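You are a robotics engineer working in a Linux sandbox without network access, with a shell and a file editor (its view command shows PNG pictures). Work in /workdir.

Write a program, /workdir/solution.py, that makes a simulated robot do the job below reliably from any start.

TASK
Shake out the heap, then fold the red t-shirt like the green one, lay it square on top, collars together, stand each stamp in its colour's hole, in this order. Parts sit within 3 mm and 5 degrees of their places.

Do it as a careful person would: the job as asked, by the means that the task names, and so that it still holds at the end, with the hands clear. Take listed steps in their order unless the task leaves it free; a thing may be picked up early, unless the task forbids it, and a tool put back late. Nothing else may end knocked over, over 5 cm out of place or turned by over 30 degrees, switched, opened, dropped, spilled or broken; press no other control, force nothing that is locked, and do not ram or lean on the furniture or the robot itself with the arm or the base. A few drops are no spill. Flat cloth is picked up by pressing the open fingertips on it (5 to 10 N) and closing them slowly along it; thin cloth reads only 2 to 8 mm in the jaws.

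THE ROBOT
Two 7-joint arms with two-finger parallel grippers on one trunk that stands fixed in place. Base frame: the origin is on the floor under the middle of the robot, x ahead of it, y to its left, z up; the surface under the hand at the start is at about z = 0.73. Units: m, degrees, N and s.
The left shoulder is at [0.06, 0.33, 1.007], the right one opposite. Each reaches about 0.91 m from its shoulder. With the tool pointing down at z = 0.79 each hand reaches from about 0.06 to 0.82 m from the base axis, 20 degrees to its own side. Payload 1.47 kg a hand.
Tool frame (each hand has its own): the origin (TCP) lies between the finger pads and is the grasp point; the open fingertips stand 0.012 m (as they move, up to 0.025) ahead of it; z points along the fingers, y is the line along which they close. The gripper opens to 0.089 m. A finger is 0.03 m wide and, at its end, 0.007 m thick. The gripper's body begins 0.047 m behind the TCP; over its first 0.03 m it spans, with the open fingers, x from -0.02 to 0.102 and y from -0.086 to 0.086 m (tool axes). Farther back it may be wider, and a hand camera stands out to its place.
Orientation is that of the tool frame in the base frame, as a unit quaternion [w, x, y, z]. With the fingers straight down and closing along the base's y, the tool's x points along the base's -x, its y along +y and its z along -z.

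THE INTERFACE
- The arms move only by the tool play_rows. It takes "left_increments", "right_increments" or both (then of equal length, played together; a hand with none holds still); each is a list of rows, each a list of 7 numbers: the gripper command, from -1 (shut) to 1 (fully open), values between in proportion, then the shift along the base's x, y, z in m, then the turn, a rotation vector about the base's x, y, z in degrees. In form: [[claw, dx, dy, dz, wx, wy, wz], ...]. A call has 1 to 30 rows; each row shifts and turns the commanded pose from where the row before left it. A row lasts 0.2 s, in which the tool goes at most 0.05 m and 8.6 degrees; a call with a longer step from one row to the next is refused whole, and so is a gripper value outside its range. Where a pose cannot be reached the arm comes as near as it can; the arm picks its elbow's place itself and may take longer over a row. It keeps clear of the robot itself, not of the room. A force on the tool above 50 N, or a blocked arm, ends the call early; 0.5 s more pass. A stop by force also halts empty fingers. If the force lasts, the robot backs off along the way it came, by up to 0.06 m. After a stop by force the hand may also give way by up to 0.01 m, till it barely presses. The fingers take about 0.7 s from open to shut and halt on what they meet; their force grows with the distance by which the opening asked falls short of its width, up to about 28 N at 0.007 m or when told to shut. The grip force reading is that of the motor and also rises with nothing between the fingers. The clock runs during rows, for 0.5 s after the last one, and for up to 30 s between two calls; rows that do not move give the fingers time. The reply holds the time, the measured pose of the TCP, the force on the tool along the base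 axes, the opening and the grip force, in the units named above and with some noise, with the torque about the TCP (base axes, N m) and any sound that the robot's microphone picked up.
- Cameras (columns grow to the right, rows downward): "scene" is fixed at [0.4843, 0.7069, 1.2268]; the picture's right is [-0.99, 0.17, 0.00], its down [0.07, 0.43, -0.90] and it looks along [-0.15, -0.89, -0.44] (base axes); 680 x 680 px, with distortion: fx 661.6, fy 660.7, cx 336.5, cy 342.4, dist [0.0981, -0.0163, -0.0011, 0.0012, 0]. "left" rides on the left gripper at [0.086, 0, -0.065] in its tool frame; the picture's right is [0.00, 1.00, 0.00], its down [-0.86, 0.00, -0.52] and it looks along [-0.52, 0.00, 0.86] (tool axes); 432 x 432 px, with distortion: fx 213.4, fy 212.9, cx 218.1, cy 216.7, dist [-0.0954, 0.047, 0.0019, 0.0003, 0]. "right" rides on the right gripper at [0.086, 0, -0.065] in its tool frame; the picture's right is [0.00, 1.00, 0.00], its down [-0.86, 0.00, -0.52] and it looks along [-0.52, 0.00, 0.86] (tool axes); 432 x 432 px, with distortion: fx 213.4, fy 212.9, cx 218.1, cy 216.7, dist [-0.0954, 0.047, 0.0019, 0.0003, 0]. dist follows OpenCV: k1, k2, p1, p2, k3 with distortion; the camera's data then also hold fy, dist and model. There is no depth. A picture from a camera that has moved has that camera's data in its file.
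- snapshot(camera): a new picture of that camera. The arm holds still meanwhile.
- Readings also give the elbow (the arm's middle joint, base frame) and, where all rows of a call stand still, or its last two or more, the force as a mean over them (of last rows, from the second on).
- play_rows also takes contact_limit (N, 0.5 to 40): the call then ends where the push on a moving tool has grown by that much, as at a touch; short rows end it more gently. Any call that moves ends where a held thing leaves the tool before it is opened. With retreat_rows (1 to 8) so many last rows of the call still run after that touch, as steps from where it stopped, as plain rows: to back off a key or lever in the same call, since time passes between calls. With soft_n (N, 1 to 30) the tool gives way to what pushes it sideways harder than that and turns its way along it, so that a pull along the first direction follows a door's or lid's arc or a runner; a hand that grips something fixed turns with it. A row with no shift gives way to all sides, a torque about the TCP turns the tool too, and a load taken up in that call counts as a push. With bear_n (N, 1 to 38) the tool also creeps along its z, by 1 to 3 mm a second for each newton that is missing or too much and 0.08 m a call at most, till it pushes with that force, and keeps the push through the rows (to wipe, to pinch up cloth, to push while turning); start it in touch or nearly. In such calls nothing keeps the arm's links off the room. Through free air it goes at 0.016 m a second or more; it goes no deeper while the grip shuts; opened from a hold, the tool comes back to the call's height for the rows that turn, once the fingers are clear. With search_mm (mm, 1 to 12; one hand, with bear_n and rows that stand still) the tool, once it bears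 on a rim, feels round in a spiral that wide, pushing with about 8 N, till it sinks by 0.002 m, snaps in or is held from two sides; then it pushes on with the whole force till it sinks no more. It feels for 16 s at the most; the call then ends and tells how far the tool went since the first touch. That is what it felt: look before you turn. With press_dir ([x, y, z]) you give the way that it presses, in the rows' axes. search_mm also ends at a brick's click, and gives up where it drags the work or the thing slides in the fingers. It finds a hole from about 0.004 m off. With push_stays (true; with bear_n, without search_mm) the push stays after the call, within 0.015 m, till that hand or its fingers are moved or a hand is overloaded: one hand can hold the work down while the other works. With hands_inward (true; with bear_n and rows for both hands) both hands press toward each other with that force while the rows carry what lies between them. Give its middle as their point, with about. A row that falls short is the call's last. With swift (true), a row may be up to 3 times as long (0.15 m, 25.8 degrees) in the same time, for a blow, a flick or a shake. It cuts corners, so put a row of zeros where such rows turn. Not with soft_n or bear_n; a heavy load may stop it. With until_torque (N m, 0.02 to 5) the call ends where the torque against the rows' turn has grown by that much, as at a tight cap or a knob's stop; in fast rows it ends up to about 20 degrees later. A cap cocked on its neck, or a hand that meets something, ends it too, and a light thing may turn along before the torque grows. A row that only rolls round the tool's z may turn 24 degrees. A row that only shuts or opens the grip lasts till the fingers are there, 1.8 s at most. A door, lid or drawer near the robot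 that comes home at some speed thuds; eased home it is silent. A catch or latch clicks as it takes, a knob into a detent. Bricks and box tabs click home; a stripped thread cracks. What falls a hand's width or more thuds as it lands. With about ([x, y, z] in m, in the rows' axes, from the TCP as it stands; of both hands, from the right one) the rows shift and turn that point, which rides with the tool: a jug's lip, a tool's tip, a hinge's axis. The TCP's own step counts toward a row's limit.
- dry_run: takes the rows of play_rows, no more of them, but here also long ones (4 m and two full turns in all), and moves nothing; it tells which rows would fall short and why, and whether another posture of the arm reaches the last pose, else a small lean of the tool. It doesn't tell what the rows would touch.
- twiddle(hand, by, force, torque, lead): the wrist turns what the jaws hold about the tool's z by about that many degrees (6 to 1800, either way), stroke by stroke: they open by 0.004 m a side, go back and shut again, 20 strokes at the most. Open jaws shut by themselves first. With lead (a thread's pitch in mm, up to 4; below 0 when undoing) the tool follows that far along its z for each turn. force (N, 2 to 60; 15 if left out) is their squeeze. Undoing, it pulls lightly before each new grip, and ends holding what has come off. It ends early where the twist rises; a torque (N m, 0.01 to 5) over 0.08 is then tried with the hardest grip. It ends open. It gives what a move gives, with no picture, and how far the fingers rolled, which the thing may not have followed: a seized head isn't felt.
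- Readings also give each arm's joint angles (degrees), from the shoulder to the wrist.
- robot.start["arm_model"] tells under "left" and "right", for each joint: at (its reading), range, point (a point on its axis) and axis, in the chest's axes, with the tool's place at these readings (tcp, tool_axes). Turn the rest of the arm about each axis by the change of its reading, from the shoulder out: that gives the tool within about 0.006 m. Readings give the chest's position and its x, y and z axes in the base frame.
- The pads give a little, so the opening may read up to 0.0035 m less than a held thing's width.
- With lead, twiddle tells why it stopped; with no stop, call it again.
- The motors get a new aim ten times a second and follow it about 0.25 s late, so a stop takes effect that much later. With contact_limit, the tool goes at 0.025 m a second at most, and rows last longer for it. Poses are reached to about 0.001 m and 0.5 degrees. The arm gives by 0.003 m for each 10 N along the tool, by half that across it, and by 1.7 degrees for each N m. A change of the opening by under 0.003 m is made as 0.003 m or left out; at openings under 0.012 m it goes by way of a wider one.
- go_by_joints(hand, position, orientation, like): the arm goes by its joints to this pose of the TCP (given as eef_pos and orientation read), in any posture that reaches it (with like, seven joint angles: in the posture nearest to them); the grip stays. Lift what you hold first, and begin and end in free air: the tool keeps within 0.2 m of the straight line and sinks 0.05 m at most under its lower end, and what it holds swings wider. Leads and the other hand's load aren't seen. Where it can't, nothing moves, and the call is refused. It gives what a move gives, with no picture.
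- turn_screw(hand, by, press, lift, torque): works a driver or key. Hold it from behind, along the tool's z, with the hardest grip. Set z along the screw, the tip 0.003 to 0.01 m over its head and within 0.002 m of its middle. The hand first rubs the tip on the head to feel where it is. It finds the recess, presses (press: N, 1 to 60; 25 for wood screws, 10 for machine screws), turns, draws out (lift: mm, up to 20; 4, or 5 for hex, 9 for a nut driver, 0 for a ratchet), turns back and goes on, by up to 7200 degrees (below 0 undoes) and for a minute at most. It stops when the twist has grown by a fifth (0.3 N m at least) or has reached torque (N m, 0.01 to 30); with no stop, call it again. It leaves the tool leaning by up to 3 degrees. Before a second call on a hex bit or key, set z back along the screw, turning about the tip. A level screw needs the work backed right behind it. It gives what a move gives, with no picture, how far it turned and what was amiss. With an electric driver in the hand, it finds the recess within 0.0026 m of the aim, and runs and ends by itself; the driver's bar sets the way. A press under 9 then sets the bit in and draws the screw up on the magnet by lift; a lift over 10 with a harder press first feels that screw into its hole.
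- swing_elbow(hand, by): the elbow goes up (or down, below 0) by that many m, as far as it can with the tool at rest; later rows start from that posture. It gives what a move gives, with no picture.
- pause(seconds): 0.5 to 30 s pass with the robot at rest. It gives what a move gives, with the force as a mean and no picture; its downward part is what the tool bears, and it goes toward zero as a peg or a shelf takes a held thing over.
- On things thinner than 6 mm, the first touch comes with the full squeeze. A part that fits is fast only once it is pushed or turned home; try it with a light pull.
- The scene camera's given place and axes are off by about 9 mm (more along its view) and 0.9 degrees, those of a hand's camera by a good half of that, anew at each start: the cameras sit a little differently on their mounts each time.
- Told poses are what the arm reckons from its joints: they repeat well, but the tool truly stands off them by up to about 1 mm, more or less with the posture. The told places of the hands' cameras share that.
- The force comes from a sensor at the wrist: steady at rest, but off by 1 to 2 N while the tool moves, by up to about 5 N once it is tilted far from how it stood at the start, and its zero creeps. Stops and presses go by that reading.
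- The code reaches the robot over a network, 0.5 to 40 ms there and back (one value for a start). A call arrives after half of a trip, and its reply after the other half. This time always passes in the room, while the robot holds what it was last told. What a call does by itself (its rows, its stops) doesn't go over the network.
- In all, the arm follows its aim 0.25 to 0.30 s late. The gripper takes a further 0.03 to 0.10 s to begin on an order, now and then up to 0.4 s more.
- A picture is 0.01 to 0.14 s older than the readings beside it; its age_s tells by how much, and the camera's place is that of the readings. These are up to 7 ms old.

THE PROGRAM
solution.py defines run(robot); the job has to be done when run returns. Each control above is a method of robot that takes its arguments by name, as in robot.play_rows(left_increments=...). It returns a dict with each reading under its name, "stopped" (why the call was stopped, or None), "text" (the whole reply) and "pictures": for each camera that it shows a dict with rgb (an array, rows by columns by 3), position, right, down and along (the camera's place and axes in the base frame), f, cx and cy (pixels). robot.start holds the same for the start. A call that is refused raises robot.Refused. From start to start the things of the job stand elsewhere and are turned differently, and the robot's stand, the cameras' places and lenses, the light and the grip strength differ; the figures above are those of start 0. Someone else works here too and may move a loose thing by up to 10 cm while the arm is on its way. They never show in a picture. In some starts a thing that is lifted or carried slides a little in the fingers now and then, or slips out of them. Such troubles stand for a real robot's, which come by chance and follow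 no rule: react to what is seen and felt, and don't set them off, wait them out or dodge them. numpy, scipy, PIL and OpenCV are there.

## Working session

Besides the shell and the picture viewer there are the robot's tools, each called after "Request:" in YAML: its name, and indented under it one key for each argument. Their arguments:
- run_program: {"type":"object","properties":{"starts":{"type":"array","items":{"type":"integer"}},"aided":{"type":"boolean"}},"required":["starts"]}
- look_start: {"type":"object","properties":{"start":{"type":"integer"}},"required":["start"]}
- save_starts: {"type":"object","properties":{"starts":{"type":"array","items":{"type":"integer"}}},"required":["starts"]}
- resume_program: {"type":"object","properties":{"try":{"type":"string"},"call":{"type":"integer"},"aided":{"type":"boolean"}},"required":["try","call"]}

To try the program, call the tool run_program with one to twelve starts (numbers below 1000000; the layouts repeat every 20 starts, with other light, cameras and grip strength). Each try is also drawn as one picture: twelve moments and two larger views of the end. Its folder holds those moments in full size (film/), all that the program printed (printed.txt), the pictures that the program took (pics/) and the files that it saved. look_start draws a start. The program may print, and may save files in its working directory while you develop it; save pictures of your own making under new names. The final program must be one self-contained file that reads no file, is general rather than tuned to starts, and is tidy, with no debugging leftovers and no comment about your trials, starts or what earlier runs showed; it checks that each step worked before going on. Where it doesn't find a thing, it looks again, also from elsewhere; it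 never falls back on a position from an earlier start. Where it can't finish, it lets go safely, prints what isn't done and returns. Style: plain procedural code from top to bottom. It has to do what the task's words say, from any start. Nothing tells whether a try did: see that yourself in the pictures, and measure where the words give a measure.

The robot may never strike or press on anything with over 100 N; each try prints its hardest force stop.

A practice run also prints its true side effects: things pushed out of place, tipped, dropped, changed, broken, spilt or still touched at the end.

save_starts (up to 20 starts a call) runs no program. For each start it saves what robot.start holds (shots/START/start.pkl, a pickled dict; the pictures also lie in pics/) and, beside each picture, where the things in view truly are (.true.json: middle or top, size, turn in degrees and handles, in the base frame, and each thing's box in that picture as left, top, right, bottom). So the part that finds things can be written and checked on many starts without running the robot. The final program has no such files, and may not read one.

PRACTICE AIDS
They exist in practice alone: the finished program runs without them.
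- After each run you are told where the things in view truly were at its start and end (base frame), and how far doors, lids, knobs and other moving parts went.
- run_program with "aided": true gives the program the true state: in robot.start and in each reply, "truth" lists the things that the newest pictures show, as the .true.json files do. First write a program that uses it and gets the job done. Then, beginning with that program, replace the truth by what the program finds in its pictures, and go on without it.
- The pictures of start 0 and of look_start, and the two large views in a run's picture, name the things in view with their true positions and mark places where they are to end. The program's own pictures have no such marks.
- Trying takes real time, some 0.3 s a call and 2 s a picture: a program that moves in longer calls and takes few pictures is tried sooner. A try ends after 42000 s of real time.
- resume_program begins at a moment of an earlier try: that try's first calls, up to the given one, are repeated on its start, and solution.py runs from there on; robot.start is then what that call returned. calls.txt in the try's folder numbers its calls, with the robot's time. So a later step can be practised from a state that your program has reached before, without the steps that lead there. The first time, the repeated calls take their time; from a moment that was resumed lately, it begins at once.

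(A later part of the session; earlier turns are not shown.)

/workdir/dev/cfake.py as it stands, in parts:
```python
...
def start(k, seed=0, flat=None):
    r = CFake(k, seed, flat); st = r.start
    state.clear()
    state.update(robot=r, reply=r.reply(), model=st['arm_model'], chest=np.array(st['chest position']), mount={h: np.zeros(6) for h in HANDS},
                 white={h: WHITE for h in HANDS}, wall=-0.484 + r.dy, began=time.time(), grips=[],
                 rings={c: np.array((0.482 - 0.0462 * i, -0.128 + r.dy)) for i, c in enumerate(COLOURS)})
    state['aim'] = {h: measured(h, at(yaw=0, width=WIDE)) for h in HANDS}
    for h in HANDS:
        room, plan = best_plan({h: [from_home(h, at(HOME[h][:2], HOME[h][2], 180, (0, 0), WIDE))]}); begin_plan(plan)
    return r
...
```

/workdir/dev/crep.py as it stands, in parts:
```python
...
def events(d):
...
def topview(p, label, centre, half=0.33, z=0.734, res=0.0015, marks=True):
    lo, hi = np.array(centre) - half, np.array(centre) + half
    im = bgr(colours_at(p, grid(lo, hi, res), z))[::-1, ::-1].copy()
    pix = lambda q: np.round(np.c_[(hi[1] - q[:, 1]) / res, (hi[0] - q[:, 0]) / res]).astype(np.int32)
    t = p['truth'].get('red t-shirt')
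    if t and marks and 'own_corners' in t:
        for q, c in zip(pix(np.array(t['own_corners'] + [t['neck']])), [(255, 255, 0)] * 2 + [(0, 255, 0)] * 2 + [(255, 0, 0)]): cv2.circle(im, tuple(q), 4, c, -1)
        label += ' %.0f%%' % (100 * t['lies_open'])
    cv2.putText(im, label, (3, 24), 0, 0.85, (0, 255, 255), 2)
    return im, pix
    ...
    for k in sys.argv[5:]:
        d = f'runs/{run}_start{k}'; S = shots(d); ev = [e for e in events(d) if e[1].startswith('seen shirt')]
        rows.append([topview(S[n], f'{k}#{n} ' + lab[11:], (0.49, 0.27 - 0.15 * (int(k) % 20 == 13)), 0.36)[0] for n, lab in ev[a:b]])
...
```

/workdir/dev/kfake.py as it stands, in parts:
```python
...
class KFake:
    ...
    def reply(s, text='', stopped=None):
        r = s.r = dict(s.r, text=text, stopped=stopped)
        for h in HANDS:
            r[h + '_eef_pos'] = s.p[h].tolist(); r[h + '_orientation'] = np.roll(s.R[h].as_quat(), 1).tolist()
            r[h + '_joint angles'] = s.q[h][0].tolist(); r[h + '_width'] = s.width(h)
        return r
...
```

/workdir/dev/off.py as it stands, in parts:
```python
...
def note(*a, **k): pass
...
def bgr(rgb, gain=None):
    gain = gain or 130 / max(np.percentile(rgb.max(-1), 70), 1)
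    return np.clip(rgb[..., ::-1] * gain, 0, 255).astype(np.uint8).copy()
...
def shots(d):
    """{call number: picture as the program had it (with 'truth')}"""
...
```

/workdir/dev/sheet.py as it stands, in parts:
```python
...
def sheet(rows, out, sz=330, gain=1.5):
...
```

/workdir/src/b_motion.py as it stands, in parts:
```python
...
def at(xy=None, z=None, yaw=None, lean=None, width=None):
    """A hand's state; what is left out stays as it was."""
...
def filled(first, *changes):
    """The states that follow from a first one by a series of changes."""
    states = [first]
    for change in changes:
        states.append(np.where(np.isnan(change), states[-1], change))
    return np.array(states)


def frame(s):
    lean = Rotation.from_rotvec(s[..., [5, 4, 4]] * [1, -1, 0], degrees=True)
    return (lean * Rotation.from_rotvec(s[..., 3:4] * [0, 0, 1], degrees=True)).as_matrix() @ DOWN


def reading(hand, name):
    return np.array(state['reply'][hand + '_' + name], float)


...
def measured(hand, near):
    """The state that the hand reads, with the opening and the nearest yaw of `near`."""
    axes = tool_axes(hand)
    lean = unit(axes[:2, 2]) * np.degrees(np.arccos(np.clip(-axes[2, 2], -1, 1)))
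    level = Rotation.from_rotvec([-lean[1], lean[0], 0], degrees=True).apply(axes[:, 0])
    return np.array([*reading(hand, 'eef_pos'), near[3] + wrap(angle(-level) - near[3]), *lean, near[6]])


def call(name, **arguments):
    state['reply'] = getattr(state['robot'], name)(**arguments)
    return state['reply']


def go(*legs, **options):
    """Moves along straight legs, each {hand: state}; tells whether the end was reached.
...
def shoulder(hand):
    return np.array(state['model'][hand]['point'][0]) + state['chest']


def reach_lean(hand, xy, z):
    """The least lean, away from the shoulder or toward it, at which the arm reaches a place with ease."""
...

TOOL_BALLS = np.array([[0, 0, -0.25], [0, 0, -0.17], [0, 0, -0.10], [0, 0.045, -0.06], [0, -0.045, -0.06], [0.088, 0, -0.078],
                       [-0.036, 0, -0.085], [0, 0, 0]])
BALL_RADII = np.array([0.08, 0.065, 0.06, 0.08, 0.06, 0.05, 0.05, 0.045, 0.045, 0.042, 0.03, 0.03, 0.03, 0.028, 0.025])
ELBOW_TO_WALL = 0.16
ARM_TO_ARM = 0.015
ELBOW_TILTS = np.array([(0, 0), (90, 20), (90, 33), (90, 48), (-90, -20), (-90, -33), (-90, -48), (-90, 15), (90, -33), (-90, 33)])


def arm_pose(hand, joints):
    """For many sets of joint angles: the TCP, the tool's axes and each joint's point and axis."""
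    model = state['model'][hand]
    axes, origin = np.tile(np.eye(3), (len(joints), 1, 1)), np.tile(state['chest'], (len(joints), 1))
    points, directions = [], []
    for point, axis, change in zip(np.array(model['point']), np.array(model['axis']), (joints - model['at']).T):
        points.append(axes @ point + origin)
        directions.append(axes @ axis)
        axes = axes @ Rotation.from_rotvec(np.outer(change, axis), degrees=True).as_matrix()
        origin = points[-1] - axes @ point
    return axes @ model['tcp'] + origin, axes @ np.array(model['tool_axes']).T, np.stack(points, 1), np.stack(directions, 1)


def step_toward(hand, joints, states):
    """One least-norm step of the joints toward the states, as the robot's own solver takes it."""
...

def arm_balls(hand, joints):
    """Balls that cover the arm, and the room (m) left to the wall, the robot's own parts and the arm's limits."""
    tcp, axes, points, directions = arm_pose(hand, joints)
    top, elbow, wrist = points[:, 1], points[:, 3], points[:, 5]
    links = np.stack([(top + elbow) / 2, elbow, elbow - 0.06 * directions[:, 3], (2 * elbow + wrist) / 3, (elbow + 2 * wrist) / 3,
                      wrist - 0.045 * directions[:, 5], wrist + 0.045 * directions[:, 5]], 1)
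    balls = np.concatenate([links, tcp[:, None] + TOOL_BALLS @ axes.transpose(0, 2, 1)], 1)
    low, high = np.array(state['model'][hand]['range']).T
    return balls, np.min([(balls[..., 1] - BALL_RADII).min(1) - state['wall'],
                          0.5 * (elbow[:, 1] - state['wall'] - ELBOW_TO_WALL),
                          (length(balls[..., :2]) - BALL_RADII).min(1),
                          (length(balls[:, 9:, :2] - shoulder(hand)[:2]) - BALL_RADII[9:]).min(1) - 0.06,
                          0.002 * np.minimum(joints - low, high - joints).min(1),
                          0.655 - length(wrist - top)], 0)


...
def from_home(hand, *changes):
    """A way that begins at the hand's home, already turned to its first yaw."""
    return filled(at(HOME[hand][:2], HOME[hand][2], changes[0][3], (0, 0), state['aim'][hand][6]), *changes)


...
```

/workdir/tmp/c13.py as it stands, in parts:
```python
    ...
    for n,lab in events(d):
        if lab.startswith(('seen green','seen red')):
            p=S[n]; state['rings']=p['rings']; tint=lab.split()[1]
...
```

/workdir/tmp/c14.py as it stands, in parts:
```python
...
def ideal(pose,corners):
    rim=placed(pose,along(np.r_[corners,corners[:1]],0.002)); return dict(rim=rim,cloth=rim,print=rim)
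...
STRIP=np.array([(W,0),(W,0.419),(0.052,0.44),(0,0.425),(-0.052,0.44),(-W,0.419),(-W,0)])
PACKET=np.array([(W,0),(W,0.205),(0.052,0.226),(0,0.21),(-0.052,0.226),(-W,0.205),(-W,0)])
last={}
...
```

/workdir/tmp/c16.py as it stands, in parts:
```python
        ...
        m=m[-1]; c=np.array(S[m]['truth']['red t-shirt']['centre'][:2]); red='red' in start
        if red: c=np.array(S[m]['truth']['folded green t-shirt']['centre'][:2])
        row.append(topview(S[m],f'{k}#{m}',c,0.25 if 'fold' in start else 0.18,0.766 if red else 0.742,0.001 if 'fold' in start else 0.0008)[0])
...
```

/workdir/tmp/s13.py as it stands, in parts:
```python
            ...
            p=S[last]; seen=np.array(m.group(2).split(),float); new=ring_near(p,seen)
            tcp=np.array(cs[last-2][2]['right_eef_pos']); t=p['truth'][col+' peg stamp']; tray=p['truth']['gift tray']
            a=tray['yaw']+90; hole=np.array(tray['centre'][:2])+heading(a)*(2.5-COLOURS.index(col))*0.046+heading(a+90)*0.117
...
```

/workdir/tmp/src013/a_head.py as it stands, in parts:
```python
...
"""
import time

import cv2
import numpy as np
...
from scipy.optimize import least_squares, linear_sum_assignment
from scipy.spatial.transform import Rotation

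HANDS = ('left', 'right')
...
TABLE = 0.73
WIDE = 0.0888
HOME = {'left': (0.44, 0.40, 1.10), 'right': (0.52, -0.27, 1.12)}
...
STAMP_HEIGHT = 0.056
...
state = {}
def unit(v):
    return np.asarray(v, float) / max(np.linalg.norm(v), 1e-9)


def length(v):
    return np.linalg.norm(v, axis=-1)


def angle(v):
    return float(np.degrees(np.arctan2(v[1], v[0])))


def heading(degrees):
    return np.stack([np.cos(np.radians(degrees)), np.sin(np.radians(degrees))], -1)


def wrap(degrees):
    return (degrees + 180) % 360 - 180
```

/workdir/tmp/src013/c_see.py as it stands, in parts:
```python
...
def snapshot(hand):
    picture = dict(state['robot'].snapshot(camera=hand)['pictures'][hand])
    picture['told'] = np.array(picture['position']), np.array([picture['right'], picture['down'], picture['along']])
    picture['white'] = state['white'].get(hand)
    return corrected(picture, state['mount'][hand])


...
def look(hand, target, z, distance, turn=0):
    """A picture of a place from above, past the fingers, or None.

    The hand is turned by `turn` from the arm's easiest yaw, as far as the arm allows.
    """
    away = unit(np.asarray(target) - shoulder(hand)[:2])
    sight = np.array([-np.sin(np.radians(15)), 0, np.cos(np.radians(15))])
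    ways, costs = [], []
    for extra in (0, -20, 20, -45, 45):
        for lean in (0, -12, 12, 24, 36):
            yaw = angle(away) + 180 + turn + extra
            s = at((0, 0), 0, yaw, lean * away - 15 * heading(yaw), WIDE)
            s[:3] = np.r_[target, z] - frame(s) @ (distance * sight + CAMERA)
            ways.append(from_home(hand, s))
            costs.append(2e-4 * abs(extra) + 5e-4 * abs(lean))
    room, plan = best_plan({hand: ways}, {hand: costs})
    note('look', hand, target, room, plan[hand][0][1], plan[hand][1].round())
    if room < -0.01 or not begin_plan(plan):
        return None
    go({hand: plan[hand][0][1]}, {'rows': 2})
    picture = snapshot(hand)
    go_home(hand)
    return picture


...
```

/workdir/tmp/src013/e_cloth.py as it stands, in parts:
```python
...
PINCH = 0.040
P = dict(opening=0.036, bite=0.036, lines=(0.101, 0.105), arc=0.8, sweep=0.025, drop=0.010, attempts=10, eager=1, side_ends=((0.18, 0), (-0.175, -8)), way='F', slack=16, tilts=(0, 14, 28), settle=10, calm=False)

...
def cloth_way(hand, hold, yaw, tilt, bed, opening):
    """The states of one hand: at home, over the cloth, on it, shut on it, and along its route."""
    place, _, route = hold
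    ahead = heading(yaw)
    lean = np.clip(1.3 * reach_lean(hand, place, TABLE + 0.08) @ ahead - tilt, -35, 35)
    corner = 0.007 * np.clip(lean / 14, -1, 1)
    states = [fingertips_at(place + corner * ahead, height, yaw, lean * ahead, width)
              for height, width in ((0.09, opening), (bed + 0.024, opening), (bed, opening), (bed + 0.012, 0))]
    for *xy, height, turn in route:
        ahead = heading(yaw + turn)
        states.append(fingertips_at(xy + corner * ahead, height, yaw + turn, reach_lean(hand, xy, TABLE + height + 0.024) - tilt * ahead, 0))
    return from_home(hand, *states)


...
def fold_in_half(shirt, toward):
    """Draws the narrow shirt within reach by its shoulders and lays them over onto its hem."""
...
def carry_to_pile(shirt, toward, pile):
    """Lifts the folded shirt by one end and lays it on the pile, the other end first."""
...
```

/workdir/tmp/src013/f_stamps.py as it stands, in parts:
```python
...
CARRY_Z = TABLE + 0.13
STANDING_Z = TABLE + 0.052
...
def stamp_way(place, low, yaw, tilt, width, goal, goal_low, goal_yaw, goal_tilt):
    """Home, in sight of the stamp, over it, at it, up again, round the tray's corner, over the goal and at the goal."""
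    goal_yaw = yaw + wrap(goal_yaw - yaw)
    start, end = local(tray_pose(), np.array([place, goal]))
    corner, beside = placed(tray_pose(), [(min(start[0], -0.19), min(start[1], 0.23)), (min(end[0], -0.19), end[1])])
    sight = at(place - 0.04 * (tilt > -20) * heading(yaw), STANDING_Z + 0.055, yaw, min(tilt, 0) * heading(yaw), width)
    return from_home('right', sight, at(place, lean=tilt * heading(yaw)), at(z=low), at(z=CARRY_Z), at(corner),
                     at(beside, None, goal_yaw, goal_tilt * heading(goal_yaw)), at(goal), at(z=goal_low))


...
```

View /workdir/tmp/a.png

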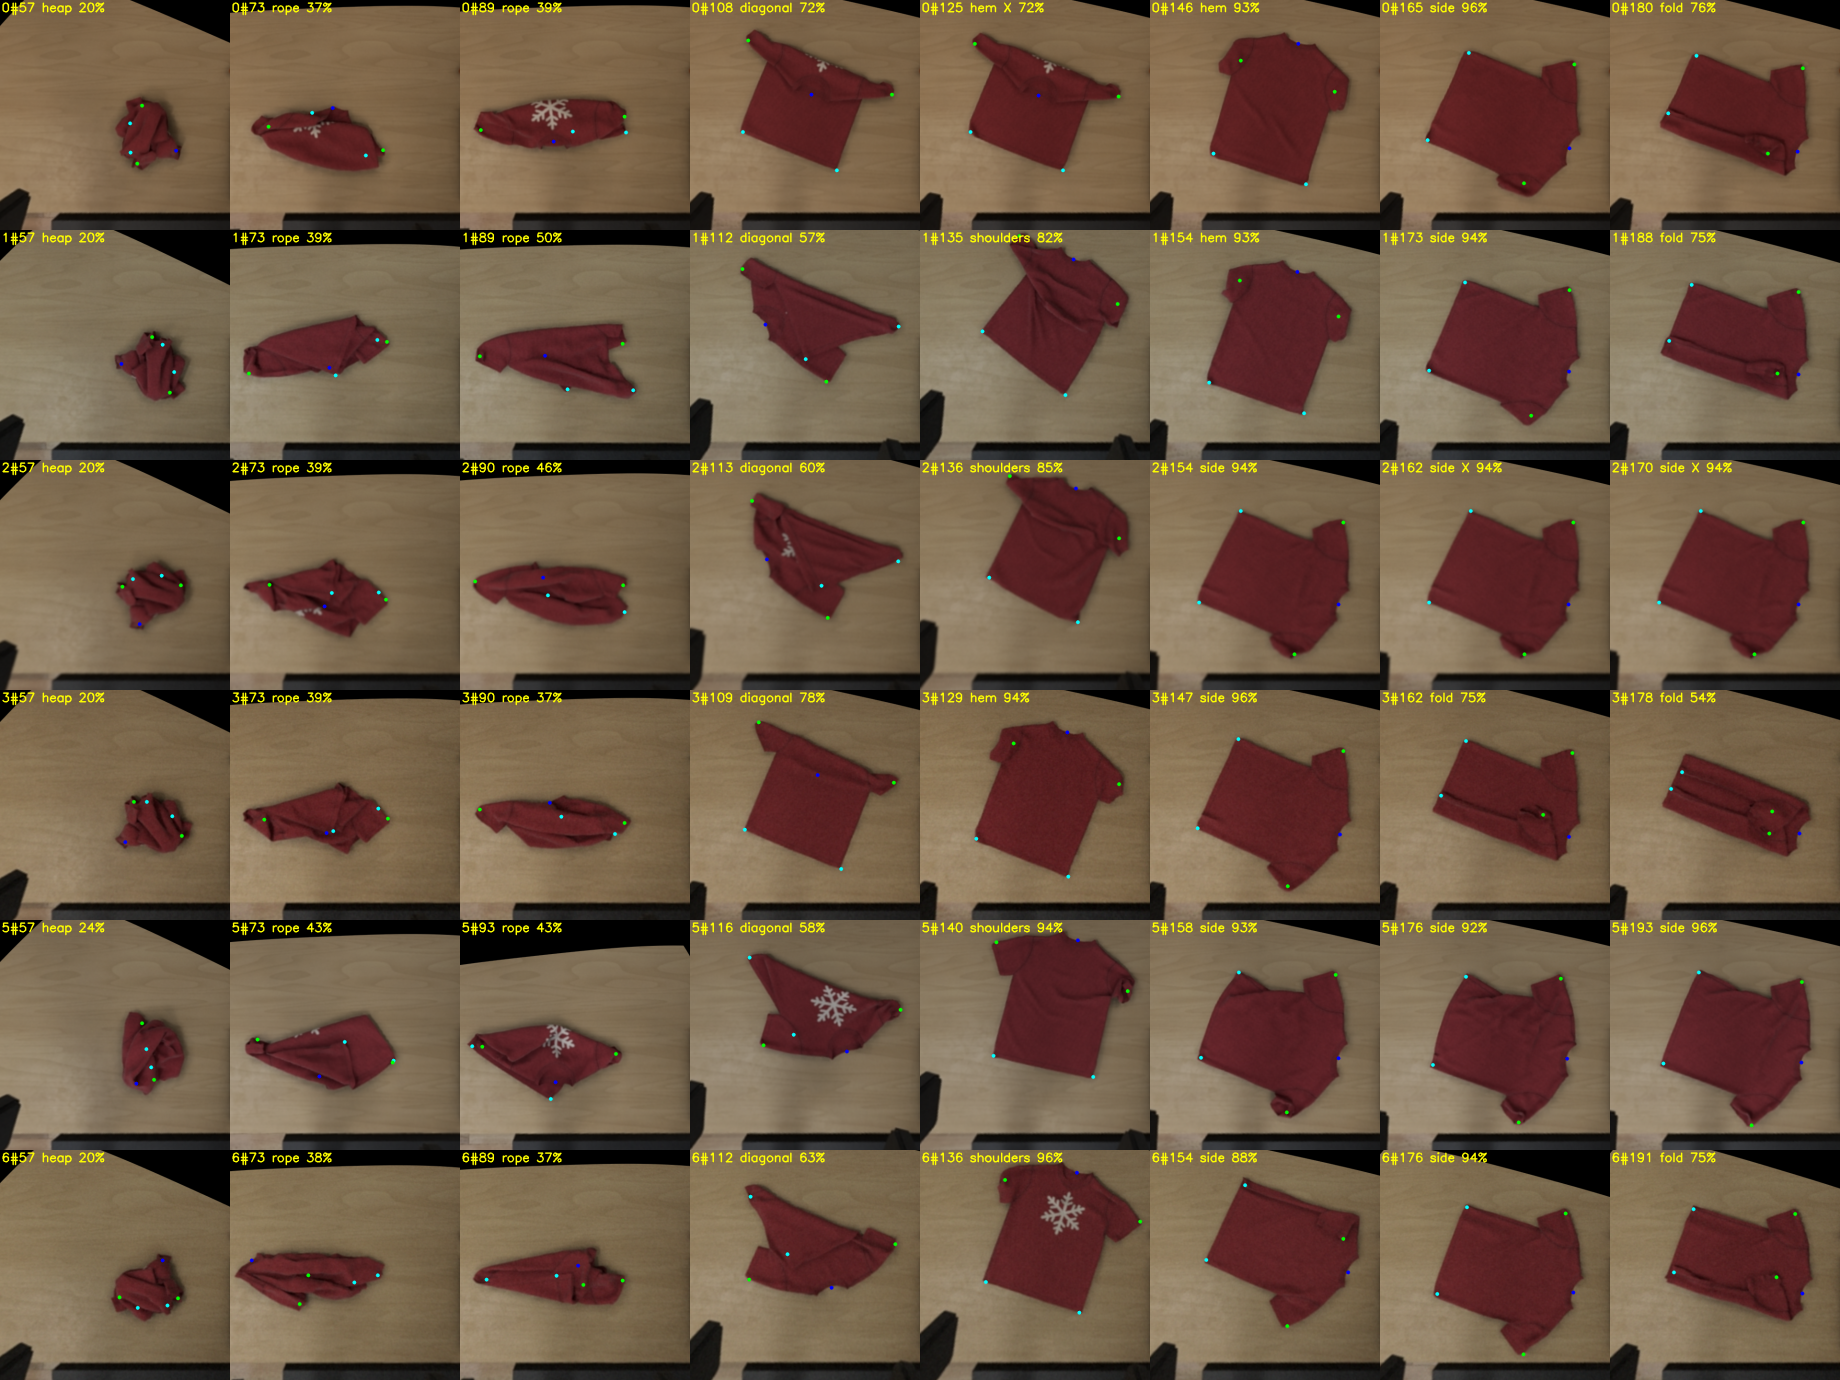

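```bash
cd /workdir && python3 - <<'E'
s=open('src/b_motion.py').read()
a=s.index('TOOL_BALLS = ')
b=s.index('def arm_pose')
s=s[:a]+'''TOOL_BALLS = np.array([[0, 0, -0.25], [0, 0, -0.17], [0, 0, -0.10], [0, 0.045, -0.06], [0, -0.045, -0.06], [0.088, 0, -0.078],
                       [-0.036, 0, -0.085], [0, 0, 0]])
BALL_RADII = np.array([0.08, 0.065, 0.06, 0.08, 0.06, 0.05, 0.05, 0.045, 0.045, 0.042, 0.03, 0.03, 0.03, 0.028, 0.025])
ELBOW_TO_WALL = 0.14
ARM_TO_ARM = 0.01
SWIVELS = (0, 14, -14, 28, -28, 42, -42, 58, -58)
SWING = np.array([0.06, 0.15, 0.3, 0.5, 0.7, 0.85, 0.94, 1.0])
CLEAR_Z = TABLE + 0.14


'''+s[b:]
a=s.index('def arm_balls')
s=s[:a]+'''def postures(hand, states, swivels):
    """The joint angles that reach the states with the elbow swung aside by so many degrees."""
    signs = np.array([1, 1, 1] if hand == 'right' else [-1, 1, -1])
    bearings = np.array([angle(s[:2] - shoulder(hand)[:2]) for s in states])
    joints = np.tile([0.0, 10, 0, 105, 0, 85, 0], (len(states), 1))
    joints[:, 0], joints[:, 6] = signs[0] * bearings, signs[0] * wrap(bearings + 180 - states[:, 3])
    for _ in range(6):
        joints = step_toward(hand, joints * [1, 1, 0, 1, 1, 1, 1], states)
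    line = arm_pose(hand, joints)[2][:, 5] - shoulder(hand)
    swing = Rotation.from_rotvec(line * (swivels / length(line))[:, None], degrees=True)
    upper = (swing * Rotation.from_euler('ZYZ', signs * joints[:, :3], degrees=True)).as_euler('ZYZ', degrees=True)
    upper = signs * wrap(np.where(np.abs(wrap(upper[:, :1] - bearings[:, None])) > 90, upper * (1, -1, 1) + (180, 0, 180), upper))
    for rounds in range(9):
        joints = step_toward(hand, np.c_[upper, joints[:, 3:]] if rounds < 5 else joints, states)
    return wrap(joints)


def arm_balls(hand, joints):
    """Balls that cover the arm, and the room (m) left to the wall, the table, the robot's own parts and the arm's limits."""
    tcp, axes, points, directions = arm_pose(hand, joints)
    top, elbow, wrist = points[:, 1], points[:, 3], points[:, 5]
    links = np.stack([(top + elbow) / 2, elbow, elbow - 0.06 * directions[:, 3], (2 * elbow + wrist) / 3, (elbow + 2 * wrist) / 3,
                      wrist - 0.045 * directions[:, 5], wrist + 0.045 * directions[:, 5]], 1)
    balls = np.concatenate([links, tcp[:, None] + TOOL_BALLS @ axes.transpose(0, 2, 1)], 1)
    low, high = np.array(state['model'][hand]['range']).T
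    return balls, np.min([(balls[..., 1] - BALL_RADII).min(1) - state['wall'],
                          0.5 * (elbow[:, 1] - state['wall'] - ELBOW_TO_WALL),
                          (balls[..., 2] - BALL_RADII)[:, :-1].min(1) - TABLE,
                          (length(balls[..., :2]) - BALL_RADII).min(1),
                          (length(balls[:, 9:, :2] - shoulder(hand)[:2]) - BALL_RADII[9:]).min(1) - 0.06,
                          0.003 * (np.minimum(joints - low, high - joints).min(1) - 5),
                          0.643 - length(wrist - top)], 0)


def rehearse_swing(hand, start, end):
    """The balls along the joints' straight ways between postures, and the least room on each way."""
    start, end = np.broadcast_arrays(start, end)
    balls, room = arm_balls(hand, (start + (end - start) * SWING[:, None, None]).reshape(-1, 7))
    balls, room = balls.reshape(len(SWING), len(start), -1, 3), room.reshape(len(SWING), -1)
    first, tips = arm_pose(hand, start)[0], balls[:, :, -1]
    astray = length(tips - first - (tips[-1] - first) * SWING[:, None, None])
    height = (balls[..., 2] - BALL_RADII).min(2) - TABLE - STAMP_HEIGHT
    sinking = np.minimum(first[:, 2], tips[-1, :, 2]) - tips[..., 2]
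    return list(balls), np.min([room + 0.03 * (1 - SWING[:, None]), 0.2 - astray, height, 0.045 - sinking], (0, 1))


def home(hand):
    """The state and the posture in which a hand waits."""
    s = at(HOME[hand][:2], HOME[hand][2], 180, (0, 0), WIDE)
    return s, postures(hand, s[None], np.zeros(1))[0]


def rehearse(hand, ways):
    """Tries each way with the arm's model, from several postures, with the swings to it and home again.

    Gives for each trial: the way's number, the first posture, the balls along it and the least room.
    """
    number = np.repeat(np.arange(len(ways)), len(SWIVELS))
    states = np.array([np.r_[way, filled(way[-1], at(z=max(way[-1][2], CLEAR_Z)))[1:]] for way in ways])[number]
    first = joints = postures(hand, states[:, 0], np.tile(SWIVELS, len(ways)))
    coming, room = rehearse_swing(hand, reading(hand, 'joint angles'), first)
    track = []
    for a, b in zip(states.transpose(1, 0, 2), states.transpose(1, 0, 2)[1:]):
        steps = int(max(length((b - a)[:, :3]).max() / 0.1, length((b - a)[:, 3:6]).max() / 24)) + 1
        for quarter in np.array_split(np.linspace(a, b, 4 * steps + 1)[1:], 4):
            for between in quarter:
                before, joints = joints, step_toward(hand, joints, between)
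                singular = np.hypot(np.sin(np.radians(joints[:, 1])), np.cos(np.radians(joints[:, 2])))
                room = np.min([room, 0.005 * (20 - np.abs(joints - before).max(1)), 0.15 * (singular - 0.2)], 0)
            balls, free = arm_balls(hand, joints)
            room = np.minimum(room, free)
            track.append(balls)
    leaving, free = rehearse_swing(hand, joints, home(hand)[1])
    # The left arm comes first and leaves last.
    if hand == 'left':
        track = coming + coming[-1:] * len(SWING) + track + track[-1:] * len(SWING) + leaving
    else:
        track = coming[:1] * len(SWING) + coming + track + leaving + leaving[-1:] * len(SWING)
    return number, first, np.stack(track, 1), np.minimum(room, free)


def best_plan(ways, costs=None):
    """Of each hand's possible ways (rows of states, all equally long) the roomiest set.

    Gives its room and {hand: (way, first posture)}; a hand without ways keeps still.
    """
    trials = {}
    for h in HANDS:
        if h in ways:
            number, first, balls, room = rehearse(h, ways[h])
            worth = np.minimum(room, 0.04) + 0.05 * room - 2e-5 * np.abs(first - reading(h, 'joint angles'))[:, :3].max(1)
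            worth -= (np.asarray(costs[h])[number] if costs else 0) + (room < 0)
            ranks = np.argsort(np.argsort(-worth.reshape(-1, len(SWIVELS)), 1), 1).ravel()
            keep = np.argsort(0.01 * ranks - worth)[:70 if len(ways) == 2 else 300]
            trials[h] = number[keep], first[keep], balls[keep], room[keep], worth[keep]
        else:
            trials[h] = None, None, arm_balls(h, reading(h, 'joint angles')[None])[0][None], np.ones(1), np.zeros(1)
    left, right = trials['left'], trials['right']
    gaps = np.inf
    for a, b in zip_longest(left[2].swapaxes(0, 1), right[2].swapaxes(0, 1), fillvalue=min(left[2], right[2], key=np.size)[:, 0]):
        gaps = np.minimum(gaps, cdist(a.reshape(-1, 3), b.reshape(-1, 3)))
    gaps = gaps.reshape(len(left[2]), len(BALL_RADII), len(right[2]), -1) - BALL_RADII - BALL_RADII[:, None, None]
    apart = gaps.min((1, 3)) - ARM_TO_ARM
    worth = left[4][:, None] + right[4] + np.minimum(apart, 0.04) + 0.05 * apart - (apart < 0)
    picks = dict(zip(HANDS, np.unravel_index(np.argmax(worth), worth.shape)))
    room = min(apart[picks['left'], picks['right']], *(trials[h][3][picks[h]] for h in HANDS))
    state['worth'] = worth.max()
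    return room, {h: (np.array(ways[h][trials[h][0][picks[h]]]), trials[h][1][picks[h]]) for h in ways}


def swing(hand, s, joints):
    """Takes an arm by its joints to a state; tells whether it got there in the posture asked."""
    try:
        reply = call('go_by_joints', hand=hand, position=s[:3].tolist(), like=joints.tolist(),
                     orientation=np.roll(Rotation.from_matrix(frame(s)).as_quat(), 1).tolist())
    except state['robot'].Refused:
        return False
    s = np.r_[s[:6], state['aim'][hand][6]]
    state['aim'][hand] = measured(hand, s) if reply['stopped'] else s
    return not reply['stopped'] and length(reading(hand, 'elbow') - arm_pose(hand, joints[None])[2][0, 3]) < 0.03


def begin_plan(plan):
    """Sets the fingers and swings the arms to the first states of their ways."""
    openings = {h: at(width=way[0, 6]) for h, (way, _) in plan.items() if abs(way[0, 6] - state['aim'][h][6]) > 0.003}
    if openings:
        go(openings)
    return all(swing(h, plan[h][0][0], plan[h][1]) for h in HANDS if h in plan)


def go_home(*hands):
    """Lifts the hands clear of the table and swings the arms home, the right one first."""
    low = {h: at(z=CLEAR_Z) for h in hands if state['aim'][h][2] < CLEAR_Z - 0.005}
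    if low:
        go(low)
    for hand in sorted(hands, reverse=True):
        for _ in range(3):
            if swing(hand, *home(hand)):
                break
            s, away = state['aim'][hand], np.r_[unit(shoulder(hand)[:2] * (0, 1)), 1]
            go({hand: at(s[:2] + 0.04 * away[:2] * (s[1] * away[1] < 0.25), min(s[2] + 0.05, HOME[hand][2]))})
'''
open('src/b_motion.py','w').write(s)
s=open('src/a_head.py').read()
s=s.replace("import time\n","import time\nfrom itertools import zip_longest\n").replace("from scipy.spatial.transform","from scipy.spatial.distance import cdist\nfrom scipy.spatial.transform")
open('src/a_head.py','w').write(s)
E
grep -n "from_home\|room <\|room >\|way_home\|take_posture" src/*.py dev/*.py tmp/c*.py
```

```text
src/b_motion.py:215:            worth -= (np.asarray(costs[h])[number] if costs else 0) + (room < 0)
src/c_see.py:129:            ways.append(from_home(hand, s))
src/c_see.py:133:    if room < -0.01 or not begin_plan(plan):
src/e_cloth.py:28:    return from_home(hand, *states)
src/e_cloth.py:44:        if room > -0.01:
src/f_stamps.py:73:    ways = [from_home('right', at(hole, CARRY_Z - 0.02, yaw), at(yaw=yaw + turn)) for yaw in (row, row + 180) for turn in (-180, 180)]
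src/f_stamps.py:76:    if room > 0 and begin_plan(plan):
src/f_stamps.py:98:    return from_home('right', sight, at(place, lean=tilt * heading(yaw)), at(z=low), at(z=CARRY_Z), at(corner),
src/f_stamps.py:110:    if room < -0.01 or not begin_plan(plan) or not go({'right': at(way[0, :2], CARRY_Z + 0.03, None, way[0, 4:6], way[0, 6])}, {'right': way[0]}, {'rows': 2}):
dev/cfake.py:92:        room, plan = best_plan({h: [from_home(h, at(HOME[h][:2], HOME[h][2], 180, (0, 0), WIDE))]}); begin_plan(plan)
```

```bash
cd /workdir && python3 - <<'E'
import re
s=open('src/b_motion.py').read()
a=s.index("        for _ in range(3):\n            if swing(hand, *home(hand)):")
s=s[:a]+'''        for z in (TABLE + 0.22, TABLE + 0.3, HOME[hand][2]):
            if swing(hand, *home(hand)):
                break
            go({hand: at(z=z)})
'''
open('src/b_motion.py','w').write(s)
s=open('src/c_see.py').read()
s=s.replace("ways.append(from_home(hand, s))","ways.append(s[None])")
s=s.replace("""    note('look', hand, target, room, plan[hand][0][1], plan[hand][1].round())
    if room < -0.01 or not begin_plan(plan):
        return None
    go({hand: plan[hand][0][1]}, {'rows': 2})
    picture = snapshot(hand)
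    go_home(hand)
    return picture
""","""    note('look', hand, target, room, plan[hand][0][0], plan[hand][1].round())
    if room < 0:
        return None
    picture = snapshot(hand) if begin_plan(plan) and go({hand: at(), 'rows': 2}) else None
    go_home(hand)
    return picture
""")
open('src/c_see.py','w').write(s)
s=open('src/e_cloth.py').read()
s=s.replace('''"""The states of one hand: at home, over the cloth, on it, shut on it, and along its route."""''','''"""The states of one hand: high over the cloth, coming down on it, shut on it, and along its route."""''')
s=s.replace("for height, width in ((0.09, opening),","for height, width in ((0.13, opening), (0.09, opening),")
s=s.replace("    return from_home(hand, *states)","    return np.array(states)")
s=s.replace("if room > -0.01:","if room > 0:")
s=s.replace("tilts=(0, 14, 28)","tilts=(-12, 0, 12, 24)")
open('src/e_cloth.py','w').write(s)
s=open('src/f_stamps.py').read()
s=s.replace("""    ways = [from_home('right', at(hole, CARRY_Z - 0.02, yaw), at(yaw=yaw + turn)) for yaw in (row, row + 180) for turn in (-180, 180)]""",
"""    ways = [filled(at(hole, CLEAR_Z, yaw, (0, 0), WIDE), at(z=CARRY_Z - 0.02), at(yaw=yaw + turn)) for yaw in (row, row + 180) for turn in (-180, 180)]""")
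s=s.replace('''"""Home, in sight of the stamp,''','''"""High up, in sight of the stamp,''')
s=s.replace("""    sight = at(place - 0.04 * (tilt > -20) * heading(yaw), STANDING_Z + 0.055, yaw, min(tilt, 0) * heading(yaw), width)
    return from_home('right', sight, at(place, lean=tilt * heading(yaw)), at(z=low), at(z=CARRY_Z), at(corner),
                     at(beside""","""    high = at(place - 0.04 * (tilt > -20) * heading(yaw), CARRY_Z + 0.03, yaw, min(tilt, 0) * heading(yaw), width)
    return filled(high, at(z=STANDING_Z + 0.055), at(place, lean=tilt * heading(yaw)), at(z=low), at(z=CARRY_Z), at(corner),
                  at(beside""")
s=s.replace("""    if room < -0.01 or not begin_plan(plan) or not go({'right': at(way[0, :2], CARRY_Z + 0.03, None, way[0, 4:6], way[0, 6])}, {'right': way[0]}, {'rows': 2}):""","""    if room < 0 or not begin_plan(plan) or not go({'right': way[0]}, {'rows': 2}):""")
open('src/f_stamps.py','w').write(s)
s=open('dev/cfake.py').read()
s=s.replace("room, plan = best_plan({h: [from_home(h, at(HOME[h][:2], HOME[h][2], 180, (0, 0), WIDE))]}); begin_plan(plan)","swing(h, *home(h))")
open('dev/cfake.py','w').write(s)
s=open('dev/kfake.py').read()
s=s.replace("r[h + '_joint angles'] = s.q[h][0].tolist();","r[h + '_joint angles'] = s.q[h][0].tolist(); r[h + '_elbow'] = arm_pose(h, s.q[h])[2][0, 3].tolist();")
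open('dev/kfake.py','w').write(s)
E
cat > tmp/j2.py <<'E'
import sys; sys.path.insert(0,'/workdir/dev')
from off import *
import cfake
r=cfake.start(0)
for h in HANDS:
    print(h, home(h)[1].round(), reading(h,'elbow'), arm_balls(h,home(h)[1][None])[1])
    for xy,z,yaw in (((0.55,0.0),0.88,250),((0.3,0.2),0.88,20),((0.35,-0.3),0.9,90),((0.62,0.2),0.88,160)):
        s=at(xy,z,yaw,reach_lean(h,xy,z),0.03); S=np.tile(s,(9,1)); J=postures(h,S,np.array(SWIVELS,float))
        tcp,axes,pts,_=arm_pose(h,J)
        print(xy,yaw); print(np.c_[J.round(),pts[:,3].round(2),length(tcp-s[:3]).round(4),arm_balls(h,J)[1].round(3)])
print(r.start['left_elbow'], arm_pose('left',np.array([r.start['left_joint angles']]))[2][0,3])
E
python3 tmp/j2.py
```

```text
Traceback (most recent call last):
  File "/workdir/tmp/j2.py", line 4, in <module>
    r=cfake.start(0)
  File "/workdir/dev/cfake.py", line 87, in start
    state.update(robot=r, reply=r.reply(), model=st['arm_model'], chest=np.array(st['chest position']), mount={h: np.zeros(6) for h in HANDS},
                                ~~~~~~~^^
  File "/workdir/dev/kfake.py", line 25, in reply
    r[h + '_joint angles'] = s.q[h][0].tolist(); r[h + '_elbow'] = arm_pose(h, s.q[h])[2][0, 3].tolist(); r[h + '_width'] = s.width(h)
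                                                                   ~~~~~~~~^^^^^^^^^^^
  File "/workdir/src/b_motion.py", line 104, in arm_pose
    model = state['model'][hand]
            ~~~~~^^^^^^^^^
KeyError: 'model'
```

```bash
cd /workdir && sed -i "s/^    state.clear()$/    state.clear(); state.update(model=st['arm_model'], chest=np.array(st['chest position']))/" dev/cfake.py && python3 tmp/j2.py
```

```text
left [-10. -18.  -0. 113.  -0.  85. -10.] [0.0227 0.3231 1.3023] [0.1829]
(0.55, 0.0) 250
[[ 34.     28.     -0.     94.      0.     58.    104.      0.21    0.23    1.24    0.      0.115]
 [ 56.     30.    -27.     94.     16.     60.     94.      0.19    0.19    1.24    0.      0.113]
 [ 12.     30.     27.     94.    -16.     60.    114.      0.24    0.27    1.24    0.      0.113]
 [ 71.     37.    -48.     93.     30.     64.     85.      0.16    0.15    1.22    0.      0.11 ]
 [ -3.     37.     48.     93.    -30.     64.    122.      0.27    0.3     1.22    0.      0.11 ]
 [ 80.     46.    -62.     92.     43.     69.     79.      0.15    0.11    1.19    0.      0.085]
 [-12.     46.     62.     92.    -43.     69.    129.      0.29    0.33    1.19    0.      0.107]
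 [ 85.     56.    -75.     90.     55.     77.     73.      0.13    0.08    1.16    0.      0.072]
 [-17.     56.     75.     90.    -55.     77.    135.      0.32    0.35    1.16    0.      0.103]]
(0.3, 0.2) 20
[[  28.     -34.       0.     162.      -0.      51.    -132.      -0.04     0.39     1.28     0.       0.041]
 [   7.     -36.      23.     162.      16.      53.    -145.      -0.07     0.33     1.27     0.       0.042]
 [  50.     -36.     -23.     162.     -16.      53.    -118.      -0.01     0.45     1.27     0.       0.042]
 [ -11.     -43.      40.     161.      31.      58.    -156.      -0.1      0.26     1.25     0.       0.041]
 [  68.     -43.     -40.     161.     -31.      58.    -107.       0.03     0.5      1.25     0.       0.046]
 [ -24.     -52.      52.     159.      43.      66.    -166.      -0.12     0.21     1.21     0.       0.011]
 [  81.     -52.     -52.     159.     -43.      66.     -97.       0.07     0.54     1.21     0.       0.05 ]
 [ -35.     -65.      59.     158.      53.      78.    -176.      -0.12     0.15     1.15     0.      -0.017]
 [  92.     -65.     -59.     158.     -53.      78.     -87.       0.12     0.58     1.15     0.       0.055]]
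(0.35, -0.3) 90
[[ 65.     45.     -0.     65.      0.     65.    -25.      0.16    0.11    1.18    0.      0.037]
 [ 76.     46.    -19.     64.     15.     66.    -32.      0.13    0.1     1.17    0.      0.036]
 [ 54.     46.     19.     64.    -15.     66.    -18.      0.19    0.12    1.17    0.      0.036]
 [ 86.     50.    -36.     64.     29.     69.    -38.      0.11    0.08    1.16    0.      0.024]
 [ 45.     50.     36.     64.    -29.     69.    -12.      0.22    0.13    1.16    0.      0.034]
 [ 92.     55.    -51.     63.     43.     73.    -43.      0.09    0.07    1.15    0.      0.008]
 [ 38.     55.     51.     63.    -43.     73.     -6.      0.24    0.14    1.15    0.      0.032]
 [ 97.     62.    -67.     61.     57.     79.    -47.      0.07    0.06    1.12    0.     -0.001]
 [ 34.     62.     67.     61.    -57.     79.     -2.      0.26    0.14    1.12    0.      0.03 ]]
(0.62, 0.2) 160
[[ 13.     25.     -0.     99.      0.     57.     -7.      0.23    0.29    1.25    0.      0.13 ]
 [ 38.     28.    -30.     98.     16.     58.    -17.      0.22    0.24    1.24    0.      0.129]
 [-12.     28.     30.     98.    -16.     58.      3.      0.24    0.34    1.24    0.      0.129]
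 [ 54.     35.    -51.     97.     30.     62.    -26.      0.21    0.19    1.23    0.      0.125]
 [-28.     35.     51.     97.    -30.     62.     12.      0.25    0.39    1.23    0.      0.125]
 [ 63.     44.    -65.     96.     43.     68.    -33.      0.2     0.16    1.2     0.      0.121]
 [-36.     44.     65.     96.    -43.     68.     19.      0.27    0.42    1.2     0.      0.121]
 [ 67.     55.    -77.     95.     55.     76.    -39.      0.2     0.12    1.16    0.      0.117]
 [-41.     55.     77.     95.    -55.     76.     25.      0.28    0.45    1.16    0.      0.117]]
right [ 7. -2. -0. 94. -0. 88.  7.] [ 0.1026 -0.3245  1.3016] [0.0097]
(0.55, 0.0) 250
[[ 34.     28.     -0.     94.      0.     58.    -36.      0.21   -0.23    1.24    0.      0.058]
 [ 12.     30.     27.     94.    -16.     60.    -26.      0.24   -0.27    1.24    0.      0.038]
 [ 56.     30.    -27.     94.     16.     60.    -46.      0.19   -0.19    1.24    0.      0.079]
 [ -3.     37.     48.     93.    -30.     64.    -18.      0.27   -0.3     1.22    0.      0.02 ]
 [ 71.     37.    -48.     93.     30.     64.    -54.      0.16   -0.15    1.22    0.      0.098]
 [-12.     46.     62.     92.    -43.     69.    -11.      0.29   -0.33    1.19    0.      0.006]
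 [ 80.     46.    -62.     92.     43.     69.    -61.      0.15   -0.11    1.19    0.      0.106]
 [-17.     56.     75.     90.    -55.     77.     -5.      0.32   -0.35    1.16    0.     -0.005]
 [ 85.     56.    -75.     90.     55.     77.    -67.      0.13   -0.08    1.16    0.      0.093]]
(0.3, 0.2) 20
[[  66.      26.       0.      97.       0.      57.    -134.       0.13    -0.17     1.25     0.       0.087]
 [  42.      29.      28.      96.     -16.      59.    -124.       0.18    -0.19     1.24     0.       0.077]
 [  89.      29.     -28.      96.      16.      59.    -144.       0.09    -0.15     1.24     0.       0.073]
 [  26.      36.      50.      95.     -30.      63.    -115.       0.22    -0.21     1.22     0.       0.069]
 [ 105.      36.     -50.      95.      30.      63.    -153.       0.05    -0.13     1.22     0.       0.039]
 [  18.      45.      64.      94.     -43.      69.    -108.       0.26    -0.22     1.2      0.       0.064]
 [ 114.      45.     -64.      94.      43.      69.    -160.       0.01    -0.11     1.2      0.       0.012]
 [  13.      56.      76.      93.     -55.      77.    -102.       0.29    -0.22     1.16     0.       0.06 ]
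 [ 118.      56.     -76.      93.      55.      77.    -166.      -0.01    -0.09     1.16     0.      -0.01 ]]
(0.35, -0.3) 90
[[  6.    -31.      0.    157.     -0.     54.     96.     -0.05   -0.34    1.28    0.      0.001]
 [ 29.    -34.    -23.    157.    -15.     56.    109.     -0.04   -0.41    1.28    0.     -0.043]
 [-18.    -34.     23.    157.     15.     56.     83.     -0.05   -0.27    1.28    0.      0.036]
 [ 48.    -41.    -41.    156.    -29.     61.    120.     -0.02   -0.47    1.26    0.     -0.101]
 [-36.    -41.     41.    156.     29.     61.     72.     -0.05   -0.21    1.26    0.      0.061]
 [ 62.    -50.    -52.    154.    -41.     68.    130.     -0.     -0.53    1.22    0.     -0.15 ]
 [-50.    -50.     52.    154.     41.     68.     62.     -0.04   -0.15    1.22    0.      0.065]
 [ 73.    -63.    -59.    153.    -51.     79.    140.      0.03   -0.58    1.16    0.     -0.189]
 [-61.    -63.     59.    153.     51.     79.     52.     -0.02   -0.09    1.16    0.      0.027]]
(0.62, 0.2) 160
[[ 43.     51.      0.     64.      0.     42.     63.      0.25   -0.15    1.15    0.      0.034]
 [ 34.     52.     17.     63.    -18.     44.     72.      0.27   -0.17    1.15    0.      0.034]
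 [ 53.     52.    -17.     63.     18.     44.     55.      0.23   -0.13    1.15    0.      0.034]
 [ 25.     56.     32.     62.    -35.     47.     79.      0.29   -0.19    1.14    0.      0.031]
 [ 62.     56.    -32.     62.     35.     47.     48.      0.21   -0.11    1.14    0.      0.031]
 [ 19.     60.     47.     61.    -49.     52.     84.      0.31   -0.21    1.12    0.      0.029]
 [ 68.     60.    -47.     61.     49.     52.     43.      0.2    -0.09    1.12    0.      0.029]
 [ 14.     67.     62.     60.    -65.     58.     88.      0.32   -0.22    1.1     0.      0.027]
 [ 73.     67.    -62.     60.     65.     58.     39.      0.19   -0.08    1.1     0.      0.027]]
[0.0629, 0.3231, 1.305] [0.0627 0.3226 1.3046]
```

```bash
cd /workdir && python3 - <<'E'
s=open('src/b_motion.py').read()
s=s.replace("""                          0.5 * (elbow[:, 1] - state['wall'] - ELBOW_TO_WALL),
""","")
s=s.replace("""            room = np.minimum(room, free)
            track.append(balls)""","""            room = np.min([room, free, 0.5 * (balls[:, 1, 1] - state['wall'] - ELBOW_TO_WALL)], 0)
            track.append(balls)""")
s=s.replace("np.min([room + 0.03 * (1 - SWING[:, None]), 0.2 - astray,","np.min([room + 0.01 * (1 - SWING[:, None]), 0.2 - astray,")
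open('src/b_motion.py','w').write(s)
s=open('tmp/c14.py').read()
s=s.replace("W=0.09","W=0.087")
open('tmp/c14.py','w').write(s)
E
cat > tmp/c15.py <<'E'
import sys; sys.path.insert(0,'/workdir/tmp')
from c14 import *
K=int(os.environ.get('K',0)); cfake.start(K)
rooms=[]
off.note=lambda *a: rooms.append(round(float(a[1]),3)) if a[0]=='option' else None
P.update(eval(os.environ.get('P','{}')))
d=lambda: ' '.join('%s yaw %d lean %d J%s'%(h[0],last['plan'][h][0][3,3]%360,last['plan'][h][0][3,4:6]@heading(last['plan'][h][0][3,3]),last['plan'][h][1].round().astype(int)[[0,1,2,6]].tolist()) for h in HANDS)
for th in eval(sys.argv[1]):
  for c in ((0.47,0.225),(0.51,0.215),(0.55,0.205),(0.58,0.2)):
    t=time.time()
    pose=np.r_[c-0.22*heading(th)-(0,0.2*(K==13)),th]; rooms.clear(); off.fold_in_half(ideal(pose,STRIP),pose[2]); print(th,c,'half',rooms,d(),round(time.time()-t))
    fold=np.r_[last['goal']+0.105*heading(pose[2]),pose[2]+180]
    rooms.clear(); off.carry_to_pile(ideal(fold,PACKET),pose[2],np.array([0.367,-0.268-0.2*(K==13),0])); print('        carry',rooms,d())
E
export OMP_NUM_THREADS=1; python3 tmp/c15.py "(243,)" > tmp/o1.txt 2>&1 & python3 tmp/c15.py "(251,)" > tmp/o2.txt 2>&1; wait; cat tmp/o1.txt tmp/o2.txt
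```

```text
243 (0.47, 0.225) half [0.018, -0.056] l yaw 333 lean 12 J[107, -46, -61, -120] r yaw 153 lean 12 J[4, 22, 38, 69] 2
        carry [0.009] l yaw 317 lean 12 J[-16, -45, 62, 144] r yaw 153 lean 12 J[0, 20, 41, 68]
243 (0.51, 0.215) half [0.017, -0.049] l yaw 333 lean 12 J[113, -41, -68, -124] r yaw 145 lean 12 J[34, 22, 0, 63] 2
        carry [0.008] l yaw 317 lean 12 J[-29, -41, 69, 139] r yaw 153 lean 12 J[-10, 33, 54, 75]
243 (0.55, 0.205) half [0.026, -0.044] l yaw 333 lean 12 J[119, -37, -77, -129] r yaw 137 lean 12 J[54, 29, -29, 59] 2
        carry [0.011] l yaw 317 lean 12 J[-42, -37, 77, 136] r yaw 153 lean 12 J[-4, 38, 46, 72]
243 (0.58, 0.2) half [0.004, -0.051] l yaw 169 lean -24 J[37, -7, 1, 53] r yaw 153 lean 0 J[55, 31, -27, 50] 2
        carry [0.015] l yaw 169 lean -24 J[35, -7, 1, 51] r yaw 169 lean 12 J[65, 51, -56, 20]
251 (0.47, 0.225) half [0.017, -0.045] l yaw 349 lean 12 J[46, -16, 0, -136] r yaw 161 lean 12 J[10, 26, 31, 60] 2
        carry [0.008] l yaw 325 lean 12 J[-22, -40, 70, 157] r yaw 161 lean 12 J[3, 23, 36, 58]
251 (0.51, 0.215) half [0.018, -0.058] l yaw 357 lean 12 J[43, -8, 0, -129] r yaw 145 lean 12 J[32, 26, 0, 61] 2
        carry [0.009] l yaw 325 lean 12 J[-35, -36, 77, 153] r yaw 161 lean 12 J[-7, 36, 50, 65]
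251 (0.55, 0.205) half [0.02, -0.04] l yaw 357 lean 12 J[41, -2, 0, -133] r yaw 145 lean 12 J[29, 32, 0, 60] 2
        carry [0.011] l yaw 161 lean -24 J[39, -6, 1, 44] r yaw 161 lean 12 J[-1, 41, 43, 61]
251 (0.58, 0.2) half [0.008, -0.044] l yaw 177 lean -23 J[40, -1, 0, 65] r yaw 177 lean 0 J[49, 35, -24, 26] 2
        carry [0.012] l yaw 161 lean -24 J[37, -2, 0, 40] r yaw 177 lean 11 J[58, 54, -53, 13]
```

```bash
cd /workdir && cat > tmp/c18.py <<'E'
"""Carry peeks: c18.py RUN size lanes"""
import sys; sys.path.insert(0,'/workdir/dev')
from crep import *
run=sys.argv[1]; size=int(sys.argv[2]); rows=[]
for k in sys.argv[3:]:
    d=f'runs/{run}_start{k}'; S=shots(d); ev=events(d)
    a=[i for i,(n,lab) in enumerate(ev) if lab.startswith('seen green')]
    if not a: continue
    row=[]
    for n,lab in ev[a[0]:]:
        p=S[n]; t=p['truth']
        print(k,n,lab,[t.get(x,{}).get('centre') for x in ('gift tray','folded green t-shirt','red t-shirt')],t.get('gift tray',{}).get('yaw'))
        im=bgr(p['rgb'])
        if p['cam']=='scene': im=im[130:480,150:500].copy()
        cv2.putText(im,f'{k}#{n} {lab}',(3,20),0,0.6,(0,255,255),2); row.append(im)
    rows.append(row[:6])
sheet(rows,'tmp/a.png',size)
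E
python3 tmp/c18.py 013 360 0 7 9 3
```

```text
0 214 seen green ? [[0.367, -0.245, 0.742], [0.367, -0.268, 0.744], [0.411, 0.115, 0.743]] -90.0
0 224 peek way scene [[0.367, -0.245, 0.742], [0.367, -0.268, 0.744], [0.512, -0.264, 0.89]] -90.0
0 225 peek way left [[0.367, -0.245, 0.742], [0.367, -0.268, 0.744], [0.512, -0.264, 0.89]] -90.0
0 227 peek held scene [[0.367, -0.245, 0.742], [0.367, -0.268, 0.744], [0.349, -0.266, 0.768]] -90.0
0 232 seen red pile [[0.367, -0.245, 0.742], [0.367, -0.268, 0.744], [0.349, -0.266, 0.766]] -90.0
7 203 seen green ? [[0.367, -0.245, 0.742], [0.367, -0.268, 0.744], [0.487, 0.114, 0.744]] -90.0
7 213 peek way scene [[0.367, -0.245, 0.742], [0.367, -0.268, 0.744], [0.513, -0.269, 0.89]] -90.0
7 214 peek way left [[0.367, -0.245, 0.742], [0.367, -0.268, 0.744], [0.513, -0.268, 0.89]] -90.0
7 216 peek held scene [[0.367, -0.245, 0.742], [0.367, -0.268, 0.744], [0.352, -0.273, 0.768]] -90.0
7 221 seen red pile [[0.367, -0.245, 0.742], [0.367, -0.268, 0.744], [0.351, -0.272, 0.767]] -90.0
9 197 seen green ? [[0.367, -0.245, 0.742], [0.367, -0.268, 0.744], [0.431, 0.116, 0.743]] -90.0
9 207 peek way scene [[0.367, -0.245, 0.742], [0.367, -0.268, 0.744], [0.515, -0.267, 0.885]] -90.0
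9 208 peek way left [[0.367, -0.245, 0.742], [0.367, -0.268, 0.744], [0.515, -0.267, 0.885]] -90.0
9 210 peek held scene [[0.367, -0.245, 0.742], [0.367, -0.268, 0.744], [0.361, -0.268, 0.768]] -90.0
9 215 seen red pile [[0.367, -0.245, 0.742], [0.367, -0.268, 0.744], [0.36, -0.267, 0.767]] -90.0
3 197 seen green ? [[0.367, -0.245, 0.742], [0.367, -0.268, 0.744], [0.431, 0.108, 0.744]] -90.0
3 207 peek way scene [[0.367, -0.245, 0.742], [0.367, -0.268, 0.744], [0.206, -0.275, 0.894]] -90.0
3 208 peek way left [[0.367, -0.245, 0.742], [0.367, -0.268, 0.744], [0.205, -0.275, 0.894]] -90.0
3 210 peek held scene [[0.367, -0.245, 0.742], [0.367, -0.268, 0.744], [0.372, -0.275, 0.771]] -90.0
3 215 seen red pile [[0.367, -0.245, 0.742], [0.367, -0.268, 0.744], [0.373, -0.275, 0.769]] -90.0
```

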